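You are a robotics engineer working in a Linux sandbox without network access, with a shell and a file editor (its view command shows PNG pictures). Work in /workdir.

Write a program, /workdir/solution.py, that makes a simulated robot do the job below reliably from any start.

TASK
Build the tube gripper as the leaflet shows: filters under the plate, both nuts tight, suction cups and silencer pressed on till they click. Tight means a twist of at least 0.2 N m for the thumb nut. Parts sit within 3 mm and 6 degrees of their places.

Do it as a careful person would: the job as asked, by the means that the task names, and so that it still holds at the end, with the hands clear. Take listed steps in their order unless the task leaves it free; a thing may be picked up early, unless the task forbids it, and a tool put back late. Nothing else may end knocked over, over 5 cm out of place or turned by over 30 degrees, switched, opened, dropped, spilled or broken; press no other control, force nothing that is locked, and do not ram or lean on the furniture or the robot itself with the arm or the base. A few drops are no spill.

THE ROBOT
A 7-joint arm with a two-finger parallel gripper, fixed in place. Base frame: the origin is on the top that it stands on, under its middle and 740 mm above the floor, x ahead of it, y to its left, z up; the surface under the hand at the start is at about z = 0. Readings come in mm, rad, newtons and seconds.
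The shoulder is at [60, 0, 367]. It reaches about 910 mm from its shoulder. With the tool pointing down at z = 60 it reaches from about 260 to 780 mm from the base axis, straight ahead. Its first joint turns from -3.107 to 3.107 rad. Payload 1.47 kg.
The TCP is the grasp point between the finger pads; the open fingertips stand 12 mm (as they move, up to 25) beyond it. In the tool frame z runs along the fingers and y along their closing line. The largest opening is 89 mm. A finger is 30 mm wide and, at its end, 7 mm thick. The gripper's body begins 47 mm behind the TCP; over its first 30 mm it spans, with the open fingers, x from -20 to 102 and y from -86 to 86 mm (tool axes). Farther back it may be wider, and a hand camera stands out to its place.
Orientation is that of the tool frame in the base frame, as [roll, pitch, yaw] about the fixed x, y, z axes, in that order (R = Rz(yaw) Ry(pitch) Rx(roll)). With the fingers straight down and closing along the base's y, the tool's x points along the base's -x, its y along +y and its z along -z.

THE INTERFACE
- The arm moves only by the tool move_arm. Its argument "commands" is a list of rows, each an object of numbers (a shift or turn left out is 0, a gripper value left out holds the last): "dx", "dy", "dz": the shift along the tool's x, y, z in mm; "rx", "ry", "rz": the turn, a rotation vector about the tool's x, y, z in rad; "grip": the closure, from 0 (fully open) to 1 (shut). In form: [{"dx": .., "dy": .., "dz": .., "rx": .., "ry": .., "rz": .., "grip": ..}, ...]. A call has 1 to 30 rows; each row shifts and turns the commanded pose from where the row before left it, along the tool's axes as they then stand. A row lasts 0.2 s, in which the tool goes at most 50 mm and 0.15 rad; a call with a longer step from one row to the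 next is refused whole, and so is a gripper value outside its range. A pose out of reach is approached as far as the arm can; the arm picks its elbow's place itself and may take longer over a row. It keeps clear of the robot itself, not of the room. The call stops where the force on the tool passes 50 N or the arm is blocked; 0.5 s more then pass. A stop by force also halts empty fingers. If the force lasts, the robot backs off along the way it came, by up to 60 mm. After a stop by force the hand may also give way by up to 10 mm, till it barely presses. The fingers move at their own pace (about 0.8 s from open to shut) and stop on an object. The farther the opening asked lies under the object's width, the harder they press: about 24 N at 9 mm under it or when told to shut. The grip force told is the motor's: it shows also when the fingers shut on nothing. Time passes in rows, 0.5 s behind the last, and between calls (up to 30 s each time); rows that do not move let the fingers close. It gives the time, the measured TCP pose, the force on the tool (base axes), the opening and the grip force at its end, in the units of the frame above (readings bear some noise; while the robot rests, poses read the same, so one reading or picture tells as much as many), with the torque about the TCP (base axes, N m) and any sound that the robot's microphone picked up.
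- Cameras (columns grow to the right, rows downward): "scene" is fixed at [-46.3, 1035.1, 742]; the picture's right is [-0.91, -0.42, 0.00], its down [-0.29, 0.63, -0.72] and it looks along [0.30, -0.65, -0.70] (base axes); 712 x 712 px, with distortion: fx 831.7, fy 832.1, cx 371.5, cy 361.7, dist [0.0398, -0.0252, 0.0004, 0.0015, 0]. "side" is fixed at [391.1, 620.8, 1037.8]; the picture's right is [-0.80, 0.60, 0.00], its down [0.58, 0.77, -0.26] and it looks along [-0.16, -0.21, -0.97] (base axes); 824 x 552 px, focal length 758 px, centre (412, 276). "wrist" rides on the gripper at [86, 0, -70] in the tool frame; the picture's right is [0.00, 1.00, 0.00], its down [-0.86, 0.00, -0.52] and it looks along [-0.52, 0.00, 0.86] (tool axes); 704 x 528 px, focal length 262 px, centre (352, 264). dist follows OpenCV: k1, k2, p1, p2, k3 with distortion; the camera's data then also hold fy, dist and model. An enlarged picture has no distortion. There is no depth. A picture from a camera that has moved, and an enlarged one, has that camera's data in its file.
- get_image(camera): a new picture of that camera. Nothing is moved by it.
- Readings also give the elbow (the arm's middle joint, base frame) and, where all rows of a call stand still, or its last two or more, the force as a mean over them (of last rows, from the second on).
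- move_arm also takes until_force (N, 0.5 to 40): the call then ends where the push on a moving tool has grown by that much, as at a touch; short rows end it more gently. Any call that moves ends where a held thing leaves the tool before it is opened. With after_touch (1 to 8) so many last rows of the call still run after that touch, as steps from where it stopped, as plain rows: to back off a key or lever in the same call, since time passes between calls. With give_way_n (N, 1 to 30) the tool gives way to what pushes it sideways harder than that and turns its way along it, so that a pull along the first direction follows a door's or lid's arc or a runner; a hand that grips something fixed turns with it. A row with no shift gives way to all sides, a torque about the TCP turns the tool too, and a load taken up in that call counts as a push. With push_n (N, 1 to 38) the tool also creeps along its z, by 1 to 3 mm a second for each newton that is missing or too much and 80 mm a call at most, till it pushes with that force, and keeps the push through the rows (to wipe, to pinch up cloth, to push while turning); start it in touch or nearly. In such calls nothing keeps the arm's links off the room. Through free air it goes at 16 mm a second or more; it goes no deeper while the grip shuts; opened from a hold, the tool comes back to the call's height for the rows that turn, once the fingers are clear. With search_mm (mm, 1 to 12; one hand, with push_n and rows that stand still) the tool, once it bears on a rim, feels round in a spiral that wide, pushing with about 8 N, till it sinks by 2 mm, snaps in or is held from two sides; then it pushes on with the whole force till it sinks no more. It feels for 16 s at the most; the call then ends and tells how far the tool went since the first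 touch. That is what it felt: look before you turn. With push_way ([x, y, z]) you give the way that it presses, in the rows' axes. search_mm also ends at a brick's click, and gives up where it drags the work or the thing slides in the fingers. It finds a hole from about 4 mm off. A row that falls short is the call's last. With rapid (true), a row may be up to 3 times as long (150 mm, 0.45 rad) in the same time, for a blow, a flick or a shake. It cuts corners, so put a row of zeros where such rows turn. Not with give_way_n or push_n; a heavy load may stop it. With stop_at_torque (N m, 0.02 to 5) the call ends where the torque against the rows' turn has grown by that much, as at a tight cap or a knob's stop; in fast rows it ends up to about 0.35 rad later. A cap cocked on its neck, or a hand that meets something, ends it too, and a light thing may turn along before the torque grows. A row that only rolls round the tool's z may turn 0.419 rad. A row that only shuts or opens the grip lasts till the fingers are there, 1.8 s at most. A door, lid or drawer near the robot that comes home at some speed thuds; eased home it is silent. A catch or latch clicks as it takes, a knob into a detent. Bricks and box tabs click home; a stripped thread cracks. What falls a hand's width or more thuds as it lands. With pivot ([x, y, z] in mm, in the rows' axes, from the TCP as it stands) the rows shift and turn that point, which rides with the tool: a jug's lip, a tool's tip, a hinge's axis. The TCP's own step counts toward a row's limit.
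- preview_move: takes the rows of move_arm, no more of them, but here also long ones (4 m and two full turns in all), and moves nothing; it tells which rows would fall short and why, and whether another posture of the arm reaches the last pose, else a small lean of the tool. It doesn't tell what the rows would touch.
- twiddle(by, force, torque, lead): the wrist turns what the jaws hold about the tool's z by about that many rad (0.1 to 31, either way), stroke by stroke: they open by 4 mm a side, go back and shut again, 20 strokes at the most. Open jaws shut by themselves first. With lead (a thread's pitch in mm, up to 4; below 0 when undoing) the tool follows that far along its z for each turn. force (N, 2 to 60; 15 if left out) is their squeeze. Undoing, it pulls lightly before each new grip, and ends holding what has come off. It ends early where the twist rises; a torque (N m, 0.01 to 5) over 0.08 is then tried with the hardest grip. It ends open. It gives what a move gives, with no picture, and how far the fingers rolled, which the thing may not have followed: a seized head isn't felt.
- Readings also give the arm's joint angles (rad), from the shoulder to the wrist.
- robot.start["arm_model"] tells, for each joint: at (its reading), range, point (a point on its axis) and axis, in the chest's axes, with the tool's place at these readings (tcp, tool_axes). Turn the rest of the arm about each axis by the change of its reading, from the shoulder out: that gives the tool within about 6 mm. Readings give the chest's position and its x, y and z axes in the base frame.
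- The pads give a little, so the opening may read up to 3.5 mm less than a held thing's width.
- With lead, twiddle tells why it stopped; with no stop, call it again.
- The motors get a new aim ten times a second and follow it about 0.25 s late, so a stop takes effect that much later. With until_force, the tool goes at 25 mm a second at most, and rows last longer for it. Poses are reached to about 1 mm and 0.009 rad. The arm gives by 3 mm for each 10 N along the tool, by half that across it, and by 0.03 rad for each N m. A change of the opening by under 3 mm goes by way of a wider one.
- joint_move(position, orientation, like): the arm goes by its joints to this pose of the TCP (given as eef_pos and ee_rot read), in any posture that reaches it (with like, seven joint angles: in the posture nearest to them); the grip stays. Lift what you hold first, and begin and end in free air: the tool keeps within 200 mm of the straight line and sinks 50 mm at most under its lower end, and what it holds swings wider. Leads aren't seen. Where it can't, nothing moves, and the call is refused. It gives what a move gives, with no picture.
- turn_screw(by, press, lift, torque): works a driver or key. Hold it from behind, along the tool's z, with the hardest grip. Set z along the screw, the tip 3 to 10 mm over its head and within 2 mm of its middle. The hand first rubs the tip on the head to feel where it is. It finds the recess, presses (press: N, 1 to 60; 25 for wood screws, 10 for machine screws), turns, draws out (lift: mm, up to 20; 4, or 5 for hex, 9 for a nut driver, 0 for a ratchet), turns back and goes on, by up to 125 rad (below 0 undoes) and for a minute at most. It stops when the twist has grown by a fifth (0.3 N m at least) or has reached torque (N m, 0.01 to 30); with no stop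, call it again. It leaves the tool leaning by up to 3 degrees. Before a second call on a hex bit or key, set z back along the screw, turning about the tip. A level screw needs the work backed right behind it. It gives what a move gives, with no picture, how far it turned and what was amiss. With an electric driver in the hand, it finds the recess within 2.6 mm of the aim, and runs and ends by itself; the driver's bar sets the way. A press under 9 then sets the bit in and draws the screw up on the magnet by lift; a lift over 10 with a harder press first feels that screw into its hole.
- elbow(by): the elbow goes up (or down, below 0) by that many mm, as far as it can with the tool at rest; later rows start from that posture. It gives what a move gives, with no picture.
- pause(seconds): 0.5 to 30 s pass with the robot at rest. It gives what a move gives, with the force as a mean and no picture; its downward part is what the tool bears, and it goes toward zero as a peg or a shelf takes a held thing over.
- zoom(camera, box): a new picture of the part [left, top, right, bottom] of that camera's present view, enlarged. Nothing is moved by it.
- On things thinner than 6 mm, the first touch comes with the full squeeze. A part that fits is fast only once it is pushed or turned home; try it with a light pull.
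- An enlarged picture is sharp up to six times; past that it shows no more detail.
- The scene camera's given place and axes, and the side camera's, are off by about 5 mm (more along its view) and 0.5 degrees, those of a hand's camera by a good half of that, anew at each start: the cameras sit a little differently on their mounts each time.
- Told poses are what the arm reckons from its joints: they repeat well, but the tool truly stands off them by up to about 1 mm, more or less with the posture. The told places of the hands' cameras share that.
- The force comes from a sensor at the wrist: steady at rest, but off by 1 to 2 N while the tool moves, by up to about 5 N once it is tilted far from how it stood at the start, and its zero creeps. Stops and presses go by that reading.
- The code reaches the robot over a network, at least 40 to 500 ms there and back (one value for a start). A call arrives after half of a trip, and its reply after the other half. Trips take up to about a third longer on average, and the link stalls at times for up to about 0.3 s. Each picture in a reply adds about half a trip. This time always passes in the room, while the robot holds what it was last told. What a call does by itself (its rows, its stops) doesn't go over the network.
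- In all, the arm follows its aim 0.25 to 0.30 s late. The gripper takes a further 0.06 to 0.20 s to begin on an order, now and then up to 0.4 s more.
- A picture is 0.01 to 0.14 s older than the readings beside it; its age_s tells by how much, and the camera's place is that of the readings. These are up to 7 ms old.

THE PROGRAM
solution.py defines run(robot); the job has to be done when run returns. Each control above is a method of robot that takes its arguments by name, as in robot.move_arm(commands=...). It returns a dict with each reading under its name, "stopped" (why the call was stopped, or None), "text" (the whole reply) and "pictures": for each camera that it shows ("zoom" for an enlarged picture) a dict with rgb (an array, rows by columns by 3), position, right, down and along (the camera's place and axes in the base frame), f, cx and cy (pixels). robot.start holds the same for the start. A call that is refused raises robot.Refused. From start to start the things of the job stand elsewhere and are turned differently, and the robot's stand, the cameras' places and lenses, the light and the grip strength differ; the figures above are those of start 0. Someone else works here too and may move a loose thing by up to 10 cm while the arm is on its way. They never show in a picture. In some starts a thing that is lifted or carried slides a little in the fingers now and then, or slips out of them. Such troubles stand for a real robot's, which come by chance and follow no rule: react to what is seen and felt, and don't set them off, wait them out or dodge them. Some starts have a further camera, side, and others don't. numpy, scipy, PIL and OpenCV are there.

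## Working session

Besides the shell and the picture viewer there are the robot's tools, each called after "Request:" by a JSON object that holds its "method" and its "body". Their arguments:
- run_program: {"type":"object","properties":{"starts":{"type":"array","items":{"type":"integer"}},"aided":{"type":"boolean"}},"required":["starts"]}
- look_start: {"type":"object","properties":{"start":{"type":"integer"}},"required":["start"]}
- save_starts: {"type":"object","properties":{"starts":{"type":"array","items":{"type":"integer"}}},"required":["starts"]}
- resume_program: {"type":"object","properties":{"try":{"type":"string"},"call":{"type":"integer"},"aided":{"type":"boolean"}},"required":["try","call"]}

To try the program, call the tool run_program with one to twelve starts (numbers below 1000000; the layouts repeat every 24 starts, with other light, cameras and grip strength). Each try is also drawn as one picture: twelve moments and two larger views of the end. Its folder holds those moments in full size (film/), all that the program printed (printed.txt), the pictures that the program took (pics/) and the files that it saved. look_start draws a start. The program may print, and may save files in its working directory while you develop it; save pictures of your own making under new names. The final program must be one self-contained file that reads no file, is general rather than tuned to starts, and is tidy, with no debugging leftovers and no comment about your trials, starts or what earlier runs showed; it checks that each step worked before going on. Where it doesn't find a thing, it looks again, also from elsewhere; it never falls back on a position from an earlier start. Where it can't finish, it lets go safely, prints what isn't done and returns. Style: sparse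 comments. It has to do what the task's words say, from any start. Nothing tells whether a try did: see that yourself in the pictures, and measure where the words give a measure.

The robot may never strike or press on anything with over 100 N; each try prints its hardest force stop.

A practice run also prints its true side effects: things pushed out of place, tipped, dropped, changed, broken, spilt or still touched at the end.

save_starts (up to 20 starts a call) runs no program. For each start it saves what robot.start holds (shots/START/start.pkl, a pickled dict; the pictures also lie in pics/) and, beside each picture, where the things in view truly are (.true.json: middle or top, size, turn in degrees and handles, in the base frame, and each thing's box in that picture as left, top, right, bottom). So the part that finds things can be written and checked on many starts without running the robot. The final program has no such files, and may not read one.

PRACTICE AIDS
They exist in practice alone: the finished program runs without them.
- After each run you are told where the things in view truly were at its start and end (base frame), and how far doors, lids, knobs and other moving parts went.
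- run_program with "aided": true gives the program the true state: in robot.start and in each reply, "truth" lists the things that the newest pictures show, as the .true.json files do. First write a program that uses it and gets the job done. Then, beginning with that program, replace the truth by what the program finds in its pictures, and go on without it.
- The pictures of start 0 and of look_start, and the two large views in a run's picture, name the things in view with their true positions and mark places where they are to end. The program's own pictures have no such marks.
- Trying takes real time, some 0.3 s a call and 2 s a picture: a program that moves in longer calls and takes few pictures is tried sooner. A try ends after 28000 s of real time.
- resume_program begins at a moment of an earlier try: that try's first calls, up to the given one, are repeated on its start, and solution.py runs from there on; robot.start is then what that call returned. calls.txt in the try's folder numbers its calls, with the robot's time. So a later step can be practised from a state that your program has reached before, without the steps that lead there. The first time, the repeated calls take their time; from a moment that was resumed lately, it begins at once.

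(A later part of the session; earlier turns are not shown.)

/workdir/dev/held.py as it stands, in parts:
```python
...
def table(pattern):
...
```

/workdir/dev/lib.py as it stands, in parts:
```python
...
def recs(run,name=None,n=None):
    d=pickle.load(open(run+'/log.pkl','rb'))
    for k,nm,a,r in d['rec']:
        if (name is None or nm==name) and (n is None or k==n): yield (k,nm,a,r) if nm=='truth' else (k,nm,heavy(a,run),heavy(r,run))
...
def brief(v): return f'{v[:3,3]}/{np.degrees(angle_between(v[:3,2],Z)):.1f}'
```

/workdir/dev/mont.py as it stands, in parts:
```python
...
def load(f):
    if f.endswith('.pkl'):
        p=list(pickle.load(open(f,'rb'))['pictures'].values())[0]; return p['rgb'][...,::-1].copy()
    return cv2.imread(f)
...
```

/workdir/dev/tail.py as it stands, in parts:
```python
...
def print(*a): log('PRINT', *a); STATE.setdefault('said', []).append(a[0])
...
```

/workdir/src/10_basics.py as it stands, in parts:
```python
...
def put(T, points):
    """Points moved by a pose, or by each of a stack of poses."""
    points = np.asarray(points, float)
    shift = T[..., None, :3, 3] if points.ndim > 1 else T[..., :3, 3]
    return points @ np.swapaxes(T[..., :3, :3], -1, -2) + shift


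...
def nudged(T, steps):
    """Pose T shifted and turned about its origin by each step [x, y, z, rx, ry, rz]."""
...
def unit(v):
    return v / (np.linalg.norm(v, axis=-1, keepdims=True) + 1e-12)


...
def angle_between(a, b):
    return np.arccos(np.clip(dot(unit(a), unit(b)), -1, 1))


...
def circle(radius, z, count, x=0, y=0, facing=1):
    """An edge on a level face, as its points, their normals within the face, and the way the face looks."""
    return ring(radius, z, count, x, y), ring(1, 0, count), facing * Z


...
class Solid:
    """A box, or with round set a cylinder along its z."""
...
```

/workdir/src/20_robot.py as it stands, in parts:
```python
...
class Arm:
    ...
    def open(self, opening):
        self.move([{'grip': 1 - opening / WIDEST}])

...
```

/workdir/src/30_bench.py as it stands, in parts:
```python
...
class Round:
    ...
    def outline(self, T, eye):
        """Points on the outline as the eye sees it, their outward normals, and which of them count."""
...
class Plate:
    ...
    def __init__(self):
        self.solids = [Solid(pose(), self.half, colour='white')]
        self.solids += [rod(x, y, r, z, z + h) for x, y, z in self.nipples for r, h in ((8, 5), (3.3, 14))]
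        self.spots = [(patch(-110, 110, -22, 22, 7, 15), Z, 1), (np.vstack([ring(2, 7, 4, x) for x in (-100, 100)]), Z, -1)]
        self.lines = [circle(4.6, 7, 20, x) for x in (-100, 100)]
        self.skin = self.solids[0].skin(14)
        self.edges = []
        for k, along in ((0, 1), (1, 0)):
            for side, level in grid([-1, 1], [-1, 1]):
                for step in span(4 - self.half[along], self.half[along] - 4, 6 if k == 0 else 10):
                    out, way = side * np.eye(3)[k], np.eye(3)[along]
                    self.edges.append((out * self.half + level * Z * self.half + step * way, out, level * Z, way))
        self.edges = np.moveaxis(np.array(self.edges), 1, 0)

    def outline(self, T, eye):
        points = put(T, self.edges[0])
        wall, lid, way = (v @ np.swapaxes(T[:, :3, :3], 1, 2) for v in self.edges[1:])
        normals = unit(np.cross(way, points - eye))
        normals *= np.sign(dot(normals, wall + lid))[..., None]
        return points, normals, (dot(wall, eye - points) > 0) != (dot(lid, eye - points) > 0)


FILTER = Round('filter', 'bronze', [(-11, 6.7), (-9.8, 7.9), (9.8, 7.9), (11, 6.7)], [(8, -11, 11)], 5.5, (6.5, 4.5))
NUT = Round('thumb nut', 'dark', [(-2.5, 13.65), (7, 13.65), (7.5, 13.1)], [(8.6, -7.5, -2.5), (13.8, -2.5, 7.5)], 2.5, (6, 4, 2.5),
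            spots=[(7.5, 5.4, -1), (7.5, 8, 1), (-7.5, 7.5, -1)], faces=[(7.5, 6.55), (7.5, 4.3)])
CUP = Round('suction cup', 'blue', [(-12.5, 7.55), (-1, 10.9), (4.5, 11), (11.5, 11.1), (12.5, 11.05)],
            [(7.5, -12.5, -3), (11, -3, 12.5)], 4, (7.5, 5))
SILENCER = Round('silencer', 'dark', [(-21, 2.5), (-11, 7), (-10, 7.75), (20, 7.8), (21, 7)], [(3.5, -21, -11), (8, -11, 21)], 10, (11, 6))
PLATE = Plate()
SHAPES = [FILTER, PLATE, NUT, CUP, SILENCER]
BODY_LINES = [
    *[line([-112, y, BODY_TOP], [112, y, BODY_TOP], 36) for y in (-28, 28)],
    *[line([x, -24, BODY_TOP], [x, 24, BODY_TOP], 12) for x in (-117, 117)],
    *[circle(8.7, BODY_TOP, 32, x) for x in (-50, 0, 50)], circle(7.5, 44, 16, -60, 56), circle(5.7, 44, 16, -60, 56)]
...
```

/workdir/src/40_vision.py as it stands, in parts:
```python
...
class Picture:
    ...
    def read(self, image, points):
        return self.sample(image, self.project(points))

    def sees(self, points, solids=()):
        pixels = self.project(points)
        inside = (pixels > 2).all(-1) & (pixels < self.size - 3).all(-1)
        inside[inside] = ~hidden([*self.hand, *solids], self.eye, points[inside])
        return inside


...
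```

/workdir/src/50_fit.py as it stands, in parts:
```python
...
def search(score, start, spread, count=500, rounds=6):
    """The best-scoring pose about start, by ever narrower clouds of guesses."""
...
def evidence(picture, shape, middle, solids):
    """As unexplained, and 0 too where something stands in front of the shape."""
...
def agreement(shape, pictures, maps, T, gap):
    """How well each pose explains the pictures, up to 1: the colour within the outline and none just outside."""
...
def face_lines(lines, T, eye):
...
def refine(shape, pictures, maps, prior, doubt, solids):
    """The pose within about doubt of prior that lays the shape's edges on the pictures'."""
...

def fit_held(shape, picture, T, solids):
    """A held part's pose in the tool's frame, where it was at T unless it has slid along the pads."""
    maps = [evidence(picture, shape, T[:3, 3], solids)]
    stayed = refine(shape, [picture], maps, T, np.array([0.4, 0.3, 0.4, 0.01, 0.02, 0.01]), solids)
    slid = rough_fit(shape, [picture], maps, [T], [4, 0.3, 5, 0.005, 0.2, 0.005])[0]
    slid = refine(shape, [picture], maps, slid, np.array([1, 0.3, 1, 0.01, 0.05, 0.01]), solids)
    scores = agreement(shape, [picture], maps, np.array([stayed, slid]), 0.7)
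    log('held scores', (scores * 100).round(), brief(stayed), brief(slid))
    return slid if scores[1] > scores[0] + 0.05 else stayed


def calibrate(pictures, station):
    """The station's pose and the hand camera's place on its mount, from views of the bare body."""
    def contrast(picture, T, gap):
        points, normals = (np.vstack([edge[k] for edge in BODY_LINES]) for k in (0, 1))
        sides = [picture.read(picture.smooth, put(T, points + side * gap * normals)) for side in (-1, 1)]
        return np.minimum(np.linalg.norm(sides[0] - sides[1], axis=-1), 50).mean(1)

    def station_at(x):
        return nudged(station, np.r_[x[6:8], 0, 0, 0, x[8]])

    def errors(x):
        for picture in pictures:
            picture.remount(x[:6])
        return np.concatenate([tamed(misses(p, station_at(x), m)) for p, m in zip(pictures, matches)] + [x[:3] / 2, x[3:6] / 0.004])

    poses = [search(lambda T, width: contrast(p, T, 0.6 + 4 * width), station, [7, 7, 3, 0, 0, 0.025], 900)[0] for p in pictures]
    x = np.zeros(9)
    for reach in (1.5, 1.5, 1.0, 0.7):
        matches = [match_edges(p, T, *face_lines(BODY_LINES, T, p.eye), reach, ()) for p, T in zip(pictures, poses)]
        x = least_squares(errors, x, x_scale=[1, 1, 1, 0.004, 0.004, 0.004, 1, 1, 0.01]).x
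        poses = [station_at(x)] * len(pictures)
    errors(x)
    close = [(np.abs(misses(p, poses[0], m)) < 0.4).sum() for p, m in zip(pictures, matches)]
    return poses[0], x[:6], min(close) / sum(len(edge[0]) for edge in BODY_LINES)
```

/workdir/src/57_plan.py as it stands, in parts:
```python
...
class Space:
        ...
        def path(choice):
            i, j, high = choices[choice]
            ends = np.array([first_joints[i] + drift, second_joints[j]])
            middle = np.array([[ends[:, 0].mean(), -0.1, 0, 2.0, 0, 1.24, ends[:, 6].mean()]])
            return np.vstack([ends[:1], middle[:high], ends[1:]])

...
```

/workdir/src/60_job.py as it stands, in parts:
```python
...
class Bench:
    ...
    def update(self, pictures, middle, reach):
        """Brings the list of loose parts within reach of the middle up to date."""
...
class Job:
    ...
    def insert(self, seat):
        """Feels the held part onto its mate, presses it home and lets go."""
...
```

View /workdir/tmp/m.png

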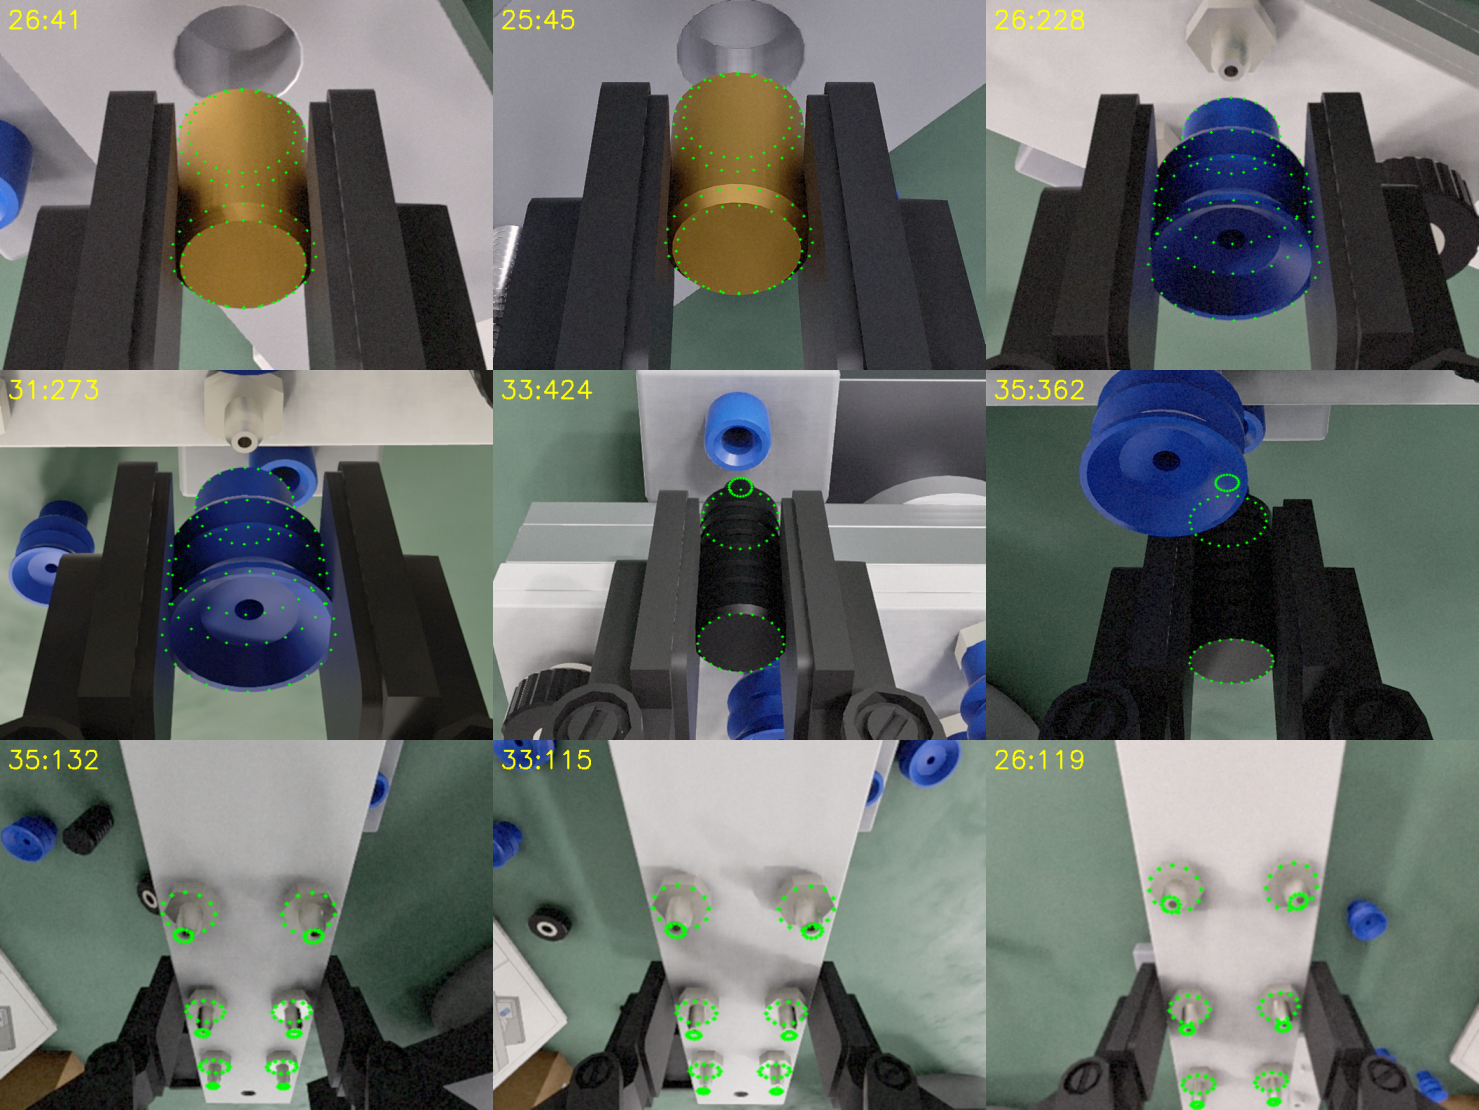

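```bash
cd /workdir && python - <<'EOF'
def sub(f, a, b):
    s=open(f).read(); assert s.count(a)==1, (f,a); open(f,'w').write(s.replace(a,b))
B='src/30_bench.py'
sub(B,"[(8, -11, 11)], 5.5, (6.5, 4.5))","[(8, -11, 11)], 5.5, (6.5, 4.5),\n               faces=[(-11, 6.7), (11, 6.7)])")
sub(B,"4, (7.5, 5))","4, (7.5, 5), faces=[(12.5, 11.05), (8.2, 1.95)])")
sub(B,"[(3.5, -21, -11), (8, -11, 21)], 10, (11, 6))","[(3.5, -21, -11), (8, -11, 21)],\n                 10, (11, 6), faces=[(21, 7)])")
sub(B,"faces=[(7.5, 6.55), (7.5, 4.3)])","faces=[(7.5, 13.1), (7.5, 6.55), (7.5, 4.3)])")
sub(B,"self.lines = [circle(4.6, 7, 20, x) for x in (-100, 100)]","self.lines = [circle(4.6, 7, 20, x) for x in (-100, 100)] + [circle(1.5, 21, 8, x, y) for x, y, _ in self.nipples]")
F='src/50_fit.py'
s=open(F).read()
i,j=s.index("def fit_held("),s.index("def calibrate(")
s=s[:i]+'''def contrast(picture, points, normals, gap, most):
    """How much the picture changes across edges, up to 1."""
    inner, outer = (picture.read(picture.smooth, points + side * gap * normals) for side in (-1, 1))
    return np.minimum(np.linalg.norm(inner - outer, axis=-1) / most, 1)


def fit_held(shape, picture, T, solids):
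    """A held part's pose in the tool's frame, where it was at T unless it has slid between the pads."""
    maps = [evidence(picture, shape, T[:3, 3], solids)]
    rim = face_lines(shape.lines, T, picture.eye)
    rim = put(np.linalg.inv(T), rim[0]), rim[1]
    grain = 0.2 + shape.size / 250

    def score(U, width):
        points, normals, counts = shape.outline(U, picture.eye)
        points = np.concatenate([points, put(U, rim[0])], 1)
        normals = np.concatenate([normals, np.broadcast_to(rim[1], (len(U), *rim[1].shape))], 1)
        weights = np.concatenate([counts, np.ones((len(U), len(rim[0])))], 1) * np.ones(points.shape[:2]) * usable
        sharp = (contrast(picture, points, normals, grain + 1.5 * width, MOST) * weights).sum(1) / weights.sum(1)
        return sharp + AG * width * agreement(shape, [picture], maps, U, 0.7 + 3 * width)

    points = np.vstack([shape.outline(T[None], picture.eye)[0][0], put(T, rim[0])])
    usable = picture.sees(points + 2 * unit(picture.eye - points), solids) & ((np.abs(points[:, 1]) < shape.radius - PAD) | (shape is PLATE))
    stayed = search(score, T, [0.4, 0.5, 0.4, 0.005, 0.01, 0.005], 200)[0]
    slid = max((search(score, T, spread, 800, 7) for spread in SPREADS), key=lambda found: found[1])[0]
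    scores = score(np.array([stayed, slid]), 0)
    log('held scores', (scores * 100).round(), brief(stayed), brief(slid))
    return slid if scores[1] > scores[0] + MARGIN else stayed


MOST, AG, PAD, MARGIN = 25, 1, 1, 0.1
SPREADS = [[3.5, 0.5, 3.5, 0.005, 0.02, 0.005], [3.5, 0.5, 3.5, 0.005, 0.15, 0.005]]


'''+s[j:]
s=s.replace('''    def contrast(picture, T, gap):
        points, normals = (np.vstack([edge[k] for edge in BODY_LINES]) for k in (0, 1))
        sides = [picture.read(picture.smooth, put(T, points + side * gap * normals)) for side in (-1, 1)]
        return np.minimum(np.linalg.norm(sides[0] - sides[1], axis=-1), 50).mean(1)
''','''    def sharpness(picture, T, gap):
        points, normals = (np.vstack([edge[k] for edge in BODY_LINES]) for k in (0, 1))
        return contrast(picture, put(T, points), normals @ np.swapaxes(T[:, :3, :3], 1, 2), gap, 50).mean(1)
''').replace("lambda T, width: contrast(p, T, 0.6","lambda T, width: sharpness(p, T, 0.6")
open(F,'w').write(s)
EOF
cat > dev/mk_held.py <<'EOF'
exec(open('dev/lib.py').read()); sys.path.insert(0,'dev'); import held
out=[]
for r in held.table(sys.argv[1]):
    if r['first']:
        for k,nm,a,res in recs(r['run'],'fit_held',r['n']):
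            out.append((r,a[0].name,a[1].__dict__|{'hand':[(s.frame,s.half,s.round,s.colour) for s in a[1].hand]},a[2],[(s.frame,s.half,s.round,s.colour) for s in a[3]]))
pickle.dump(out,open(sys.argv[2],'wb')); print(len(out))
EOF
python dev/mk_held.py 'runs/025_*' tmp/held25.pkl
cat > dev/t_held.py <<'EOF'
exec(open('dev/lib.py').read())
LAST={}
def log(*a): LAST['s']=a[1]
for a in sys.argv[2:]: exec(a)
SH={s.name:s for s in SHAPES}; rng=np.random.default_rng(1); res={}; t0=time.time()
for r,name,pd,T,sol in pickle.load(open(sys.argv[1],'rb')):
    sh=SH[name]
    if 'ONLY' in globals() and name not in ONLY: continue
    p=Picture.__new__(Picture); p.__dict__.update(pd); p.hand=[Solid(*s) for s in pd['hand']]; sol=[Solid(*s) for s in sol]
    really=np.linalg.norm((r['truth']-r['prior'])[2])>2.5 or min(r['tilt'],180-r['tilt'])>3
    U=fit_held(sh,p,T,sol); s0=LAST['s']
    d=U[:3,3]-T[:3,3]; rot=np.degrees(angle_between(U[:3,2],T[:3,2]))
    if really or np.linalg.norm(d)>1.6 or rot>2.5: print(r['run'][-2:],r['n'],name,'REAL' if really else '','moved',d.round(1),round(rot,1),'truth',(r['truth']-r['prior']).round(1),s0)
    if really: continue
    res.setdefault((name,'still'),[]).append((np.linalg.norm(d),rot,s0[0],s0[1]-s0[0]))
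    a=rng.uniform(0,2*np.pi); m=rng.uniform(2.5,6); spin=rng.choice([0,1])*rng.normal()*0.12
    V=fit_held(sh,p,nudged(U,np.r_[m*np.cos(a),0,m*np.sin(a),0,spin,0]),sol); s=LAST['s']
    res.setdefault((name,'slid'),[]).append((np.linalg.norm(V[:3,3]-U[:3,3]),np.degrees(angle_between(V[:3,2],U[:3,2])),s[0],s[1]-s[0]))
for k,v in sorted(res.items()):
    v=np.array(v); print(k,len(v),'pos',np.percentile(v[:,0],[50,80,100]).round(1),'rot',np.percentile(v[:,1],[50,80,100]).round(1),'stay',np.percentile(v[:,2],[0,50,100]).round(),'gain',np.percentile(v[:,3],[0,20,50,100]).round())
print('t',round(time.time()-t0))
EOF
python dev/t_held.py tmp/held25.pkl
```

```text
122
24 156 thumb nut REAL moved [-1.9 -0.  -2.5] 0.7 truth [ 0.1 -0.5 -3.9] [34. 98.]
26 119 cup plate  moved [0.3 0.5 1.6] 0.2 truth [1.4 0.6 1.3] [89. 92.]
26 282 suction cup REAL moved [-0.4 -0.2 -0.3] 0.5 truth [-0.4 -0.8 -0.9] [99. 97.]
28 113 cup plate REAL moved [0.5 1.6 0.6] 0.5 truth [1.  1.1 0.7] [78. 79.]
29 109 cup plate REAL moved [0.2 0.5 5.5] 2.3 truth [ 0.7 -0.6  5.2] [69. 98.]
29 277 suction cup  moved [ 0.1  0.6 -0. ] 2.7 truth [-1.1  0.2  0.1] [97. 98.]
29 325 suction cup  moved [-2.7  0.6  0.5] 12.3 truth [ 0.3 -0.4 -1.4] [63. 84.]
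31 92 filter  moved [-1.6  0.3  1.7] 1.0 truth [-0.9 -0.6  0.6] [80. 99.]
31 201 suction cup  moved [ 3.1 -0.1 -2.9] 1.0 truth [1.7 0.3 0.2] [83. 96.]
31 343 silencer  moved [-5.1  0.2  3.5] 3.1 truth [-1.2 -0.3  0.4] [52. 99.]
32 253 suction cup  moved [ 0.4  1.  -0.7] 2.8 truth [ 0.   0.  -0.5] [92. 97.]
33 72 filter  moved [-0.7 -0.7  1.3] 0.4 truth [ 1.9 -0.1  0.4] [93. 95.]
33 115 cup plate REAL moved [0.6 0.7 3.3] 0.4 truth [2.7 0.2 2.7] [88. 99.]
33 215 thumb nut REAL moved [ 0.5  0.7 -4.6] 0.5 truth [ 0.2 -0.4 -4.3] [38. 94.]
34 128 filter  moved [-1.5  1.   0. ] 0.4 truth [-0.7  0.1 -0.3] [84. 93.]
35 156 thumb nut  moved [-0.7  1.4 -0.6] 1.0 truth [-1.9  0.1 -1.1] [77. 79.]
('cup plate', 'slid') 7 pos [1.2 2.3 2.5] rot [0.6 1.1 1.8] stay [45. 75. 86.] gain [ 7. 21. 24. 38.]
('cup plate', 'still') 7 pos [1.  1.4 1.7] rot [0.3 0.4 0.4] stay [89. 94. 98.] gain [0. 1. 2. 6.]
('filter', 'slid') 40 pos [0.8 1.5 4.9] rot [0.8 1.1 8.3] stay [nan nan nan] gain [nan nan nan nan]
('filter', 'still') 40 pos [0.7 1.2 2.3] rot [0.5 0.9 1.4] stay [nan nan nan] gain [nan nan nan nan]
('silencer', 'slid') 5 pos [4.2 5.7 6.6] rot [1.  1.2 1.8] stay [22. 47. 88.] gain [ 7.  8. 48. 77.]
('silencer', 'still') 5 pos [0.9 2.1 6.2] rot [0.5 1.4 3.1] stay [52. 88. 97.] gain [-1. -0.  2. 47.]
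('suction cup', 'slid') 48 pos [ 1.4  2.6 10.3] rot [0.9 1.8 4.8] stay [27. 49. 97.] gain [ 1. 26. 46. 69.]
('suction cup', 'still') 48 pos [1.  1.3 4.2] rot [ 0.7  0.9 12.3] stay [63. 95. 99.] gain [-1.  1.  3. 21.]
('thumb nut', 'slid') 16 pos [1.3 2.  4.6] rot [0.8 1.4 4.4] stay [28. 69. 96.] gain [ 2.  9. 20. 70.]
('thumb nut', 'still') 16 pos [0.7 1.  1.7] rot [0.5 0.9 1.7] stay [77. 94. 98.] gain [ 0.  1.  2. 11.]
t 111/workdir/src/50_fit.py:164: RuntimeWarning: invalid value encountered in divide
  sharp = (contrast(picture, points, normals, grain + 1.5 * width, MOST) * weights).sum(1) / weights.sum(1)
```

```bash
cd /workdir && python - <<'EOF'
F='src/50_fit.py'
s=open(F).read()
i,j=s.index("def fit_held("),s.index("def calibrate(")
s=s[:i]+'''def fit_held(shape, picture, T, solids):
    """A held part's pose in the tool's frame, where it was at T unless it has slid between the pads."""
    maps = [evidence(picture, shape, T[:3, 3], solids)]
    rim, across = face_lines(shape.lines, T, picture.eye)
    points, _, counts = (v[0] for v in shape.outline(T[None], picture.eye))
    points, rim = np.vstack([points, rim]), put(np.linalg.inv(T), rim)
    usable = np.r_[counts, np.ones(len(rim), bool)] & picture.sees(points + 2 * unit(picture.eye - points), solids)
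    usable &= np.abs(points[:, 1]) < (np.inf if shape is PLATE else shape.radius - PAD)

    def score(U, width):
        points, normals, _ = shape.outline(U, picture.eye)
        points, normals = np.hstack([points, put(U, rim)]), np.hstack([normals, np.tile(across, (len(U), 1, 1))])
        sharp = contrast(picture, points[:, usable], normals[:, usable], GRAIN + shape.size / 250 + 1.5 * width, MOST).mean(1)
        return sharp + AG * width * agreement(shape, [picture], maps, U, 0.7 + 3 * width)

    if usable.sum() < 12:
        return T
    stayed = refine(shape, [picture], maps, T, np.array([0.4, 0.3, 0.4, 0.01, 0.02, 0.01]), solids)
    slid = max((search(score, T, spread, 800, 7) for spread in SPREADS), key=lambda found: found[1])[0]
    if REF: slid = refine(shape, [picture], maps, slid, np.array([REF, 0.3, REF, 0.01, 0.03, 0.01]), solids)
    scores = score(np.array([stayed, slid]), 0)
    log('held scores', (scores * 100).round(), brief(stayed), brief(slid))
    return slid if scores[1] > scores[0] * MARGIN else stayed


MOST, AG, PAD, MARGIN, GRAIN, REF = 60, 1, 1, 1.3, 0.2, 0
SPREADS = [[3.5, 0.5, 3.5, 0.005, 0.02, 0.005], [3.5, 0.5, 3.5, 0.005, 0.15, 0.005]]


'''+s[j:]
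s=s.replace("return np.minimum(np.linalg.norm(inner - outer, axis=-1) / most, 1)","change = np.linalg.norm(inner - outer, axis=-1)\n    return change / (change + most)")
s=s.replace("MOST, AG, PAD, MARGIN, GRAIN, REF = 60","MOST, AG, PAD, MARGIN, GRAIN, REF = 25").replace("gap, 50).mean(1)","gap, 40).mean(1)")
open(F,'w').write(s)
EOF
sed -i "s/s0\[1\]-s0\[0\]/100*s0[1]\/s0[0]/; s/s\[1\]-s\[0\]/100*s[1]\/s[0]/" dev/t_held.py
(python dev/t_held.py tmp/held25.pkl > tmp/a.txt 2>&1 &  python dev/t_held.py tmp/held25.pkl REF=1 > tmp/b.txt 2>&1; wait); cat tmp/a.txt tmp/b.txt
```

```text
24 156 thumb nut REAL moved [-1.2 -0.1 -3.3] 0.3 truth [ 0.1 -0.5 -3.9] [26. 81.]
26 282 suction cup REAL moved [-0.7 -0.6 -0.3] 1.0 truth [-0.4 -0.8 -0.9] [80. 88.]
28 113 cup plate REAL moved [-0.2  0.6  0.6] 0.3 truth [1.  1.1 0.7] [50. 61.]
28 236 suction cup  moved [-2.3  1.5  1.6] 0.2 truth [ 0.2 -0.1  0.2] [54. 72.]
29 109 cup plate REAL moved [0.2 0.5 5.8] 2.2 truth [ 0.7 -0.6  5.2] [45. 78.]
33 115 cup plate REAL moved [1.  0.5 2.7] 0.3 truth [2.7 0.2 2.7] [55. 77.]
33 215 thumb nut REAL moved [ 0.6  0.7 -4.7] 0.1 truth [ 0.2 -0.4 -4.3] [29. 77.]
('cup plate', 'slid') 7 pos [1.3 2.5 3. ] rot [0.6 0.7 1.8] stay [28. 46. 59.] gain [124. 130. 165. 221.]
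('cup plate', 'still') 7 pos [0.8 1.2 1.4] rot [0.8 1.  2. ] stay [66. 71. 77.] gain [ 97. 100. 104. 117.]
('filter', 'slid') 40 pos [0.4 1.4 5.3] rot [0.5 0.8 5.8] stay [14. 25. 72.] gain [107. 131. 311. 529.]
('filter', 'still') 40 pos [0.6 0.8 1.2] rot [0.5 0.7 1.4] stay [50. 76. 85.] gain [ 97.  99. 100. 146.]
('silencer', 'slid') 5 pos [ 5.1  6.5 10. ] rot [1.6 2.8 3.7] stay [11. 31. 72.] gain [100. 105. 187. 664.]
('silencer', 'still') 5 pos [0.7 0.7 0.8] rot [0.5 0.7 1. ] stay [67. 72. 75.] gain [ 97.  99. 100. 101.]
('suction cup', 'slid') 48 pos [1.1 2.  8.4] rot [0.6 1.4 9.4] stay [15. 28. 76.] gain [100. 165. 247. 473.]
('suction cup', 'still') 48 pos [0.9 1.2 3.2] rot [0.7 1.  1.2] stay [54. 72. 80.] gain [ 93. 100. 100. 133.]
('thumb nut', 'slid') 16 pos [1.6 2.3 4.3] rot [0.9 1.6 2.7] stay [19. 55. 82.] gain [100. 104. 132. 416.]
('thumb nut', 'still') 16 pos [0.7 1.  1.5] rot [0.5 0.8 1.2] stay [62. 80. 84.] gain [ 99. 100. 100. 104.]
t 109
24 156 thumb nut REAL moved [-1.  -0.1 -3.5] 0.5 truth [ 0.1 -0.5 -3.9] [26. 82.]
26 282 suction cup REAL moved [-0.7 -0.6 -0.3] 1.0 truth [-0.4 -0.8 -0.9] [80. 86.]
28 113 cup plate REAL moved [-0.2  0.6  0.6] 0.3 truth [1.  1.1 0.7] [50. 63.]
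29 109 cup plate REAL moved [-0.2  0.5  5.8] 2.1 truth [ 0.7 -0.6  5.2] [45. 75.]
33 115 cup plate REAL moved [1.5 0.5 2.7] 0.1 truth [2.7 0.2 2.7] [55. 75.]
33 215 thumb nut REAL moved [ 0.2  0.7 -4.2] 0.2 truth [ 0.2 -0.4 -4.3] [29. 76.]
('cup plate', 'slid') 7 pos [1.2 2.4 3. ] rot [0.5 0.9 1.8] stay [28. 46. 59.] gain [122. 129. 165. 211.]
('cup plate', 'still') 7 pos [0.8 1.2 1.4] rot [0.8 1.  2. ] stay [66. 71. 77.] gain [ 99. 100. 100. 115.]
('filter', 'slid') 40 pos [0.4 1.4 5.3] rot [0.3 0.4 5.8] stay [14. 25. 72.] gain [106. 131. 309. 529.]
('filter', 'still') 40 pos [0.6 0.8 1.2] rot [0.5 0.7 1.4] stay [50. 76. 85.] gain [100. 100. 100. 146.]
('silencer', 'slid') 5 pos [4.9 5.8 8.5] rot [1.6 2.1 3.3] stay [11. 31. 72.] gain [ 99. 105. 184. 636.]
('silencer', 'still') 5 pos [0.7 0.7 0.8] rot [0.5 0.7 1. ] stay [67. 72. 75.] gain [ 86.  93.  99. 101.]
('suction cup', 'slid') 48 pos [0.6 1.7 7.4] rot [0.5 1.6 8.9] stay [15. 28. 76.] gain [100. 150. 250. 473.]
('suction cup', 'still') 48 pos [0.9 1.2 1.3] rot [0.7 1.  1.2] stay [54. 72. 80.] gain [ 63. 100. 100. 128.]
('thumb nut', 'slid') 16 pos [1.3 2.3 4.3] rot [0.6 1.5 2.7] stay [19. 55. 82.] gain [100. 104. 132. 416.]
('thumb nut', 'still') 16 pos [0.7 1.  1.5] rot [0.5 0.8 1.2] stay [62. 80. 84.] gain [100. 100. 101. 103.]
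t 120
```

```bash
cd /workdir && python - <<'EOF'
F='src/50_fit.py'
s=open(F).read()
s=s.replace("shape.radius - PAD","shape.radius - 1").replace("GRAIN + shape","0.2 + shape").replace("1.5 * width, MOST)","1.5 * width, 25)").replace("AG * width","width")
s=s.replace("""    slid = max((search(score, T, spread, 800, 7) for spread in SPREADS), key=lambda found: found[1])[0]
    if REF: slid""","""    slid = max((search(score, T, [3.5, 0.5, 3.5, 0.005, spin, 0.005], 800, 7) for spin in (0.02, 0.15)), key=lambda found: found[1])[0]
    slid""").replace("[REF, 0.3, REF,","[1, 0.3, 1,").replace("scores[0] * MARGIN","1.25 * scores[0]")
i,j=s.index("MOST, AG"),s.index("def calibrate(")
s=s[:i]+s[j:]
open(F,'w').write(s)
EOF
show(){ awk -v a=$2 -v b=$3 '{n=substr($0,2,3)+0} n>=a && n<=b' runs/$1/log.txt | grep -v "= shows\|= update\|= fit_held\|held scores\|= fit (\|> inspect\|< inspect" | sed 's/stopped in row/row/; s/the force on the tool changed by as much as was asked.*/touch/; s/  */ /g' | cut -c1-${4:-200}; }; declare -f show > dev/show.sh
show 025_start28 100 122; echo; show 025_start30 84 113 260| head -40
```

```text
[100 172] TRUTH loose cup plate truth-est [-0.5 0.5 -1. ] tilt 19 est 20.0
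[100 172] loose <cup plate [ 84.5 373.1 25.4]/20.0 q1.00> <suction cup [587. 168.9 13.6]/12.0 q0.98> <suction cup [541.8 119.7 13.3]/4.0 q0.97> <suction cup [709.8 437.4 14.8]/9.5 q0.92> <suction cup 
[100 172] = grasp (<cup plate [ 84.5 373.1 25.4]/20.0 q1.00>, array(2, 4, 4)) -> ([ 83.9 376.3 41.8]/168.8, 63, 3.45) cpu 3.3
[100 172] > pick (<cup plate [ 84.5 373.1 25.4]/20.0 q1.00>, [ 83.9 376.3 41.8]/168.8, 63)
[101 178] move_arm {} p [180.5, 392.9, 164.7] F [-0.2, -0.5, 0.4] w 62.9 
[107 188] move_arm {'until_force': 4} p [84.8, 375.6, 41.1] F [-0.4, -0.4, 0.6] w 62.9 
[108 190] move_arm {} p [84.9, 376.1, 41.4] F [0.0, 0.6, 0.6] w 57.4 
[109 192] move_arm {'until_force': 12} p [82.0, 384.9, 85.7] F [-0.2, -0.4, -2.5] w 57.4 
[109 192] > insert (<seat cup plate (0, 0, 61)>)
[113 198] TRUTH held cup plate truth-est [0.5 0.5 0. ] tilt 9 est 0.1
[117 206] move_arm {'until_force': 10} p [398.5, 254.8, 81.7] F [-0.1, -0.5, -2.1] w 57.4 row 19: touch
[118 216] move_arm {'push_n': 16, 'search_mm': 3, 'push_way': [-0.0019999986666669333, -0.010592434315769525, 0.9999418984824064]} p [397.1, 254.5, 74.6] F [-0.3, -0.3, -2.0] w 55.9 row 10: it sank an
[119 217] move_arm {} p [397.4, 254.8, 74.7] F [-0.5, -0.4, 0.3] w 69.9 
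[121 218] > verify (<seat cup plate (0, 0, 61)>, (pic121))
[121 218] < verify -> True 
[121 218] > fill (<seat thumb nut (-100, 0, 75.5)>)
[122 220] move_arm {} p [397.2, 255.1, 119.4] F [-0.3, -0.2, 0.4] w 88.8 

[ 86 157] move_arm {'until_force': 4} p [315.2, 64.7, 35.8] F [-0.3, -0.1, 0.3] w 30.0 
[ 87 158] move_arm {} p [315.2, 64.7, 36.0] F [-0.2, 0.0, 0.4] w 15.9 
[ 88 161] move_arm {'until_force': 12} p [323.0, 68.6, 80.7] F [-0.1, 0.1, 0.4] w 15.9 
[ 88 161] > insert (<seat filter (50, 0, 51)>)
[ 91 166] TRUTH held bronze filter truth-est [-0.4 -0.2 0.5] tilt 0 est 0.3
[ 95 173] move_arm {'until_force': 4} p [404.0, 305.4, 81.5] F [-0.3, -0.2, 0.8] w 15.9 row 9: touch
[ 96 174] move_arm {} p [403.9, 305.3, 81.5] F [-0.3, 0.0, 0.3] w 29.7 
[ 98 176] > verify (<seat filter (50, 0, 51)>, (pic98))
[ 98 176] < verify -> True 
[ 98 176] > fill (<seat cup plate (0, 0, 61)>)
[ 99 178] move_arm {} p [403.8, 305.0, 126.4] F [0.0, -0.1, 0.2] w 88.8 
[103 184] TRUTH loose cup plate truth-est [ 0. -0.2 0.2] tilt 2 est 2.1
[103 184] loose <cup plate [101. 286.4 10.8]/2.1 q1.00> <suction cup [567.4 220.3 13.7]/4.9 q1.00> <suction cup [345.9 392.7 13. ]/4.6 q0.99> <suction cup [747.7 469.6 13.9]/1.7 q0.99> <suction cup [761.1 264. 19.1]/2.5 q0.98> <suction cup [587.5 411. 11. ]/98
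[103 184] = grasp (<cup plate [101. 286.4 10.8]/2.1 q1.00>, array(2, 4, 4)) -> ([106.2 290.5 30.4]/161.4, 70, 1.79) 
[103 184] > pick (<cup plate [101. 286.4 10.8]/2.1 q1.00>, [106.2 290.5 30.4]/161.4, 70)
[104 187] move_arm {} p [52.0, 307.7, 184.5] F [-0.1, -0.1, 0.0] w 69.9 
[107 192] move_arm {'until_force': 4} p [106.8, 290.3, 30.3] F [-0.1, 0.3, 0.4] w 69.9 
[108 194] move_arm {} p [106.8, 290.2, 30.5] F [0.3, 0.0, 0.4] w 56.1 
[109 197] move_arm {'until_force': 12} p [117.2, 300.5, 73.2] F [-0.2, 0.2, -2.7] w 56.1 
[109 197] > insert (<seat cup plate (0, 0, 61)>)
[113 202] TRUTH held cup plate truth-est [ 0.3 -0.1 -0.1] tilt 0 est 0.1
[113 202] ! insert Trouble('the cup plate cannot be put down as it is held')
[113 202] PRINT Trying again: the cup plate cannot be put down as it is held.
[113 202] > recover ()
[113 202] ! recover Trouble('the cup plate cannot be put down as it is held')
[113 202] PRINT Trying again: the cup plate cannot be put down as it is held.
[113 202] > recover ()
[113 202] ! recover Trouble('the cup plate cannot be put down as it is held')
[113 202] PRINT Trying again: the cup plate cannot be put down as it is held.
[113 202] > recover ()
[113 202] ! recover Trouble('the cup plate cannot be put down as it is held')
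[113 202] PRINT Trying again: the cup plate cannot be put down as it is held.
[113 202] > recover ()
[113 202] ! recover Trouble('the cup plate cannot be put down as it is held')
[113 202] PRINT Trying again: the cup plate cannot be put down as it is held.
[113 202] > recover ()
[113 202] ! recover Trouble('the cup plate cannot be put down as it is held')
[113 202] PRINT Trying again: the cup plate cannot be put down as it is held.
[113 202] > recover ()
[113 202] ! recover Trouble('the cup plate cannot be put down as it is held')
```

```bash
cd /workdir && source dev/show.sh; show 025_start25 388 408 230| tail -12; echo; show 025_start32 212 232 230 | tail -22; echo;  show 025_start29 356 375 230 | tail -9
```

```text
[392 1037] move_arm {} p [132.5, 511.1, 53.5] F [-1.6, -1.2, 1.0] w 29.6 
[393 1039] > look_round ([132.1 511.3 98.8])
[394 1040] move_arm {} p [132.2, 511.2, 98.3] F [-1.4, -1.3, 0.7] w 88.9 
[400 1051] loose <thumb nut [323.1 259. 3.6]/120.7 q0.43> <thumb nut [ 144.3 -243.9 28.8]/34.8 q0.42> <thumb nut [ 123.4 -248.8 26.1]/34.8 q0.39> <silencer [134.7 509.3 19.9]/0.3 q1.00> <thumb nut [148.2 492.4 0.7]/88.1 q0.58>
[404 1058] TRUTH loose silencer truth-est [ 4.9 -6.1 -0. ] tilt 90 est 71.9
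[404 1058] loose <thumb nut [323.1 259. 3.6]/120.7 q0.43> <thumb nut [ 144.3 -243.9 28.8]/34.8 q0.42> <thumb nut [ 123.4 -248.8 26.1]/34.8 q0.39> <thumb nut [143.1 506.1 8. ]/71.9 q1.00> <thumb nut [148.2 492.4 0.7]/88.1 q0.58>
[408 1067] TRUTH loose silencer truth-est [ 0.6 0.8 -0.1] tilt 90 est 89.9
[408 1067] loose <thumb nut [323.1 259. 3.6]/120.7 q0.43> <thumb nut [ 144.3 -243.9 28.8]/34.8 q0.42> <thumb nut [ 123.4 -248.8 26.1]/34.8 q0.39> <thumb nut [143.1 506.1 8. ]/71.9 q1.00> <silencer [147.4 499.2 8.1]/89.9 q1.00>
[408 1067] = grasp (<silencer [147.4 499.2 8.1]/89.9 q1.00>, array(24, 4, 4)) -> (None, None, inf) 
[408 1067] = grasp (<silencer [147.4 499.2 8.1]/89.9 q1.00>, array(48, 4, 4)) -> (None, None, inf) 
[408 1067] PRINT Trying again: the silencer cannot be gripped where it is.
[408 1067] > recover ()

[213 719] TRUTH loose suction cup truth-est [ 0.3 0.1 -0.1] tilt 0 est 0.0
[213 719] loose <suction cup [372.7 220.9 13.1]/0.0 q1.00> <suction cup [528.1 100.4 14.7]/6.7 q0.97> <suction cup [325.1 80.4 20. ]/0.7 q0.95> <suction cup [337.9 280.3 13.9]/6.6 q0.89> <suction cup [ 299.4 -103. 19.2]/6.5 q0.86>
[213 719] = grasp (<suction cup [372.7 220.9 13.1]/0.0 q1.00>, array(24, 4, 4)) -> ([371.9 223.7 33.9]/170.0, 36, 0.45) 
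[213 719] > pick (<suction cup [372.7 220.9 13.1]/0.0 q1.00>, [371.9 223.7 33.9]/170.0, 36)
[214 721] move_arm {} p [330.9, 262.9, 109.6] F [-0.3, -0.1, 0.1] w 36.0 
[219 727] ! pick Trouble('the suction cup has moved')
[219 727] PRINT Trying again: the suction cup has moved.
[219 727] > recover ()
[220 728] move_arm {} p [369.8, 231.0, 78.7] F [-0.5, -0.1, 0.4] w 44.0 
[221 731] move_arm {'until_force': 15} p [368.1, 238.6, 123.1] F [-0.2, 0.2, 0.2] w 44.0 
[221 731] > look_round ([368.1 238.6 123.1])
[222 732] move_arm {} p [368.1, 238.6, 122.8] F [-0.1, 0.1, 0.2] w 88.8 
[228 742] loose <suction cup [528.1 100.4 14.7]/6.7 q0.97> <suction cup [325.1 80.4 20. ]/0.7 q0.95> <suction cup [337.9 280.3 13.9]/6.6 q0.89> <suction cup [ 299.4 -103. 19.2]/6.5 q0.86> <suction cup [257. 231.8 13.1]/14.8 q0.83>
[232 748] TRUTH loose suction cup truth-est [ 1.2 0.3 -0.3] tilt 90 est 89.6
[232 748] loose <suction cup [528.1 100.4 14.7]/6.7 q0.97> <suction cup [325.1 80.4 20. ]/0.7 q0.95> <suction cup [337.9 280.3 13.9]/6.6 q0.89> <suction cup [ 299.4 -103. 19.2]/6.5 q0.86> <suction cup [257. 231.8 13.1]/14.8 q0.83>
[232 748] = grasp (<suction cup [307.8 188.7 11.3]/89.6 q1.00>, array(24, 4, 4)) -> (None, None, inf) 
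[232 748] = grasp (<suction cup [307.8 188.7 11.3]/89.6 q1.00>, array(48, 4, 4)) -> (None, None, inf) 
[232 748] PRINT Trying again: the suction cup cannot be gripped where it is.
[232 748] > recover ()

[365 967] move_arm {} p [468.3, -97.3, 96.0] F [-0.7, -0.4, 0.4] w 88.8 
[371 977] loose <suction cup [ 44. -347.9 18.8]/2.1 q0.79> <silencer [ 351.6 -408.6 23.7]/6.3 q0.46> <thumb nut [ 541.8 -552.2 25.3]/71.4 q0.34> <suction cup [ 539.3 -196.7 18.3]/0.1 q1.00> <suction cup [ 470.7 -103.3 12.2]/176.8 
[375 982] TRUTH loose suction cup truth-est [0.3 0. 0.8] tilt 180 est 179.7
[375 982] loose <suction cup [ 44. -347.9 18.8]/2.1 q0.79> <silencer [ 351.6 -408.6 23.7]/6.3 q0.46> <thumb nut [ 541.8 -552.2 25.3]/71.4 q0.34> <suction cup [ 539.3 -196.7 18.3]/0.1 q1.00> <suction cup [ 470.7 -103. 12.2]/179.7 q
[375 982] = grasp (<suction cup [ 470.7 -103. 12.2]/179.7 q1.00>, array(24, 4, 4)) -> (None, None, inf) 
[375 982] = grasp (<suction cup [ 470.7 -103. 12.2]/179.7 q1.00>, array(48, 4, 4)) -> (None, None, inf) 
[375 982] = grasp (<suction cup [ 470.7 -103. 12.2]/179.7 q1.00>, array(96, 4, 4)) -> (None, None, inf) 
[375 982] PRINT Trying again: the suction cup cannot be gripped where it is.
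[375 982] > recover ()
```

```bash
cd /workdir && source dev/show.sh; show 025_start27 50 66 200 | grep -v loose; show 025_start27 108 176 200 | grep -v " loose <" | cut -c1-170; echo;  show 025_start35 28 39 200 | grep -v " loose <"; grep "= shows" runs/025_start27/log.txt runs/025_start35/log.txt | awk '$NF<0.9' | cut -c1-150 | head -20
```

```text
[ 50 100] move_arm {'until_force': 4} p [396.5, -40.5, 81.3] F [-0.3, 0.1, 0.6] w 15.5 row 8: touch
[ 51 102] move_arm {} p [396.4, -40.5, 81.2] F [0.1, 0.0, 0.1] w 29.5 
[ 53 103] > verify (<seat filter (-50, 0, 51)>, (pic53))
[ 53 103] < verify -> True 
[ 53 103] > fill (<seat filter (0, 0, 51)>)
[ 54 105] move_arm {} p [396.4, -40.7, 126.7] F [0.1, 0.0, 0.0] w 88.8 
[ 58 112] = grasp (<filter [ 532.4 -127.3 10.8]/0.0 q1.00>, array(24, 4, 4)) -> ([ 532.4 -127.3 34.4]/180.0, 30, 0.97) 
[ 58 112] > pick (<filter [ 532.4 -127.3 10.8]/0.0 q1.00>, [ 532.4 -127.3 34.4]/180.0, 30)
[ 59 115] move_arm {} p [513.7, -70.3, 107.6] F [0.1, 0.0, -0.2] w 30.0 
[ 65 122] move_arm {'until_force': 4} p [532.4, -127.6, 35.2] F [0.2, 0.0, -0.1] w 30.0 
[ 66 124] move_arm {} p [532.2, -127.8, 35.1] F [0.0, 0.1, -0.1] w 0.0 
[ 66 124] ! pick Trouble('the filter was missed')
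[ 66 124] PRINT Trying again: the filter was missed.
[ 66 124] > recover ()
[112 198] move_arm {'until_force': 4} p [709.4, 283.0, 34.9] F [0.1, 0.1, 0.0] w 30.5 
[113 199] move_arm {} p [709.4, 283.0, 35.0] F [0.1, -0.1, 0.1] w 16.0 
[114 202] move_arm {'until_force': 12} p [704.9, 275.4, 80.9] F [0.0, -0.2, -0.3] w 16.0 
[114 202] > insert (<seat filter (50, 0, 51)>)
[117 205] TRUTH held bronze filter truth-est [ 7. -0.6 -6.8] tilt 0 est 16.1
[121 211] move_arm {'until_force': 4} p [462.9, 43.5, 90.2] F [-0.4, -0.3, 0.6] w 16.0 row 6: touch
[122 212] move_arm {} p [462.9, 43.5, 90.1] F [-0.3, -0.2, 0.0] w 29.5 
[124 213] > verify (<seat filter (50, 0, 51)>, (pic124))
[125 215] move_arm {} p [462.0, 43.6, 135.3] F [-0.3, -0.1, -0.1] w 88.5 
[129 221] TRUTH loose bronze filter truth-est [-0.5 -0.1 -0.1] tilt 57 est 56.9
[129 221] < verify -> False 
[129 221] PRINT Trying again: the filter does not sit right.
[129 221] > recover ()
[130 223] move_arm {} p [434.4, -19.3, 146.9] F [-0.1, -0.2, 0.1] w 88.8 
[131 225] move_arm {'until_force': 15} p [434.2, -19.2, 191.6] F [0.0, -0.2, -0.1] w 88.8 
[131 225] > look_round ([434.2 -19.2 191.6])
[141 237] TRUTH loose bronze filter truth-est [-0.3 -0. -0.4] tilt 57 est 56.2
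[141 237] = grasp (<filter [463.3 28. 59.4]/56.2 q1.00>, array(24, 4, 4)) -> ([463.2 15.8 83.1]/176.2, 30, 5.20) cpu 3.5
[141 237] = grasp (<filter [463.3 28. 59.4]/56.2 q1.00>, array(48, 4, 4)) -> ([463.3 21.3 82.4]/173.8, 30, 4.31) cpu 3.4
[141 237] > pick (<filter [463.3 28. 59.4]/56.2 q1.00>, [463.2 15.8 83.1]/176.2, 30)
[142 247] move_arm {} p [522.7, 32.1, 154.7] F [-0.1, -0.3, 0.0] w 29.5 
[145 252] move_arm {'until_force': 4} p [462.4, 16.1, 83.4] F [-0.6, 0.1, 0.1] w 29.5 
[146 253] move_arm {} p [462.3, 15.5, 83.4] F [0.6, -0.7, 0.3] w 16.0 
[147 256] move_arm {'until_force': 12} p [463.4, 19.0, 127.6] F [-0.3, -0.1, -0.2] w 16.0 
[147 256] > insert (<seat filter (50, 0, 51)>)
[150 259] TRUTH held bronze filter truth-est [ 0.6 0. -0. ] tilt 1 est 0.4
[154 266] move_arm {'until_force': 4} p [472.3, 41.3, 79.1] F [-0.9, -0.3, 1.1] w 16.0 row 10: touch
[155 267] move_arm {} p [472.2, 41.3, 79.0] F [-0.5, -0.3, 0.1] w 29.5 
[157 268] > verify (<seat filter (50, 0, 51)>, (pic157))
[158 270] move_arm {} p [472.0, 41.1, 124.4] F [-0.5, -0.4, -0.1] w 88.8 
[162 276] TRUTH loose bronze filter truth-est [-3.1 2.2 -1.3] tilt 0 est 36.3
[162 276] < verify -> False 
[162 276] PRINT Trying again: the filter does not sit right.
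[162 276] > recover ()
[163 277] move_arm {} p [426.7, 78.4, 146.4] F [-0.3, -0.2, 0.0] w 88.8 
[164 280] move_arm {'until_force': 15} p [426.3, 78.4, 191.8] F [-0.1, 0.0, 0.1] w 88.8 
[164 280] > look_round ([426.3 78.4 191.8])
[174 292] TRUTH loose bronze filter truth-est [-0.3 -3.9 -1.4] tilt 0 est 46.0
[174 292] = grasp (<filter [463.3 35.9 52.4]/46.0 q1.00>, array(24, 4, 4)) -> (None, None, inf) cpu 2.7
[174 292] = grasp (<filter [463.3 35.9 52.4]/46.0 q1.00>, array(48, 4, 4)) -> (None, None, inf) cpu 2.8
[174 292] PRINT Trying again: the filter cannot be gripped where it is.
[174 292] > recover ()
[175 299] move_arm {} p [525.5, 33.9, 147.8] F [-0.3, -0.2, 0.2] w 88.8 
[176 302] move_arm {'until_force': 15} p [525.3, 34.0, 193.1] F [-0.2, -0.3, 0.1] w 88.8 
[176 302] > look_round ([525.3 34. 193.1])

[ 28 51] > fill (<seat filter (-50, 0, 51)>)
[ 33 67] TRUTH loose bronze filter truth-est [-0. -0.3 0.7] tilt 0 est 179.2
[ 33 67] = grasp (<filter [250. 234.3 10.3]/179.2 q1.00>, array(24, 4, 4)) -> ([250.7 237.6 35.6]/170.2, 30, 1.83) cpu 1.6
[ 33 67] > pick (<filter [250. 234.3 10.3]/179.2 q1.00>, [250.7 237.6 35.6]/170.2, 30)
[ 34 71] move_arm {} p [198.9, 262.5, 108.4] F [-0.2, -0.4, -0.6] w 30.4 
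[ 35 73] POSTURE off [ 18. 0. -18. 0. 3. -0. -2.]
[ 38 77] move_arm {'until_force': 4} p [250.7, 237.7, 36.1] F [-0.1, -0.4, -0.6] w 30.4 
[ 39 78] move_arm {} p [250.7, 237.7, 36.1] F [-0.2, -0.6, -0.6] w 0.0 
[ 39 78] ! pick Trouble('the filter was missed')
[ 39 78] PRINT Trying again: the filter was missed.
[ 39 78] > recover ()
runs/025_start27/log.txt:[124   213]     = shows (pic124, filter, [463.4  32.3  51. ]/0.0, list67, 1.80) -> 0.58 
runs/025_start27/log.txt:[186   315]     = shows (pic184, filter, [464.5  35.9  53.5]/49.0, list67) -> 0.88 
runs/025_start27/log.txt:[210   362]     = shows (pic210, filter, [463.2  27.5  62.2]/136.0, list67) -> 0.46 
runs/025_start27/log.txt:[220   377]     = shows (pic218, filter, [463.5  27.4  61.8]/139.0, list67) -> 0.47 
runs/025_start27/log.txt:[278   486]     = shows (pic276, filter, [459.5  32.   53.2]/130.2, list67) -> 0.88 
runs/025_start35/log.txt:[144   231]     = shows (pic142, thumb nut, [354.3 169.9  10.5]/32.6, list66) -> 0.87 
runs/025_start35/log.txt:[144   231]     = shows (pic144, thumb nut, [354.3 169.9  10.5]/32.6, list66) -> 0.88 
runs/025_start35/log.txt:[150   240]     = shows (pic150, thumb nut, [354.3 169.9  10.5]/32.6, list66, 2.20) -> 0.80 
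runs/025_start35/log.txt:[427   970]     = shows (pic425, silencer, [ 362.  -236.4    8.1]/89.7, list66) -> 0.70 
runs/025_start35/log.txt:[439   989]     = shows (pic437, silencer, [ 361.9 -236.2    8.3]/89.8, list66) -> 0.63 
runs/025_start35/log.txt:[451  1008]     = shows (pic449, silencer, [ 362.  -236.1    8.2]/89.9, list66) -> 0.64 
runs/025_start35/log.txt:[463  1028]     = shows (pic461, silencer, [ 362.1 -236.2    8.1]/90.0, list66) -> 0.69 
runs/025_start35/log.txt:[475  1048]     = shows (pic473, silencer, [ 362.  -236.3    8.2]/89.8, list66) -> 0.69 
runs/025_start35/log.txt:[487  1067]     = shows (pic485, silencer, [ 361.8 -236.4    7.8]/89.9, list66) -> 0.75 
runs/025_start35/log.txt:[499  1087]     = shows (pic497, silencer, [ 362.2 -236.2    8.2]/89.7, list66) -> 0.59 
runs/025_start35/log.txt:[511  1106]     = shows (pic509, silencer, [ 361.8 -236.4    8.1]/89.8, list66) -> 0.57 
runs/025_start35/log.txt:[523  1126]     = shows (pic521, silencer, [ 361.9 -236.2    8. ]/89.8, list66) -> 0.67 
runs/025_start35/log.txt:[535  1145]     = shows (pic533, silencer, [ 362.2 -236.3    8.1]/89.8, list66) -> 0.62 
```

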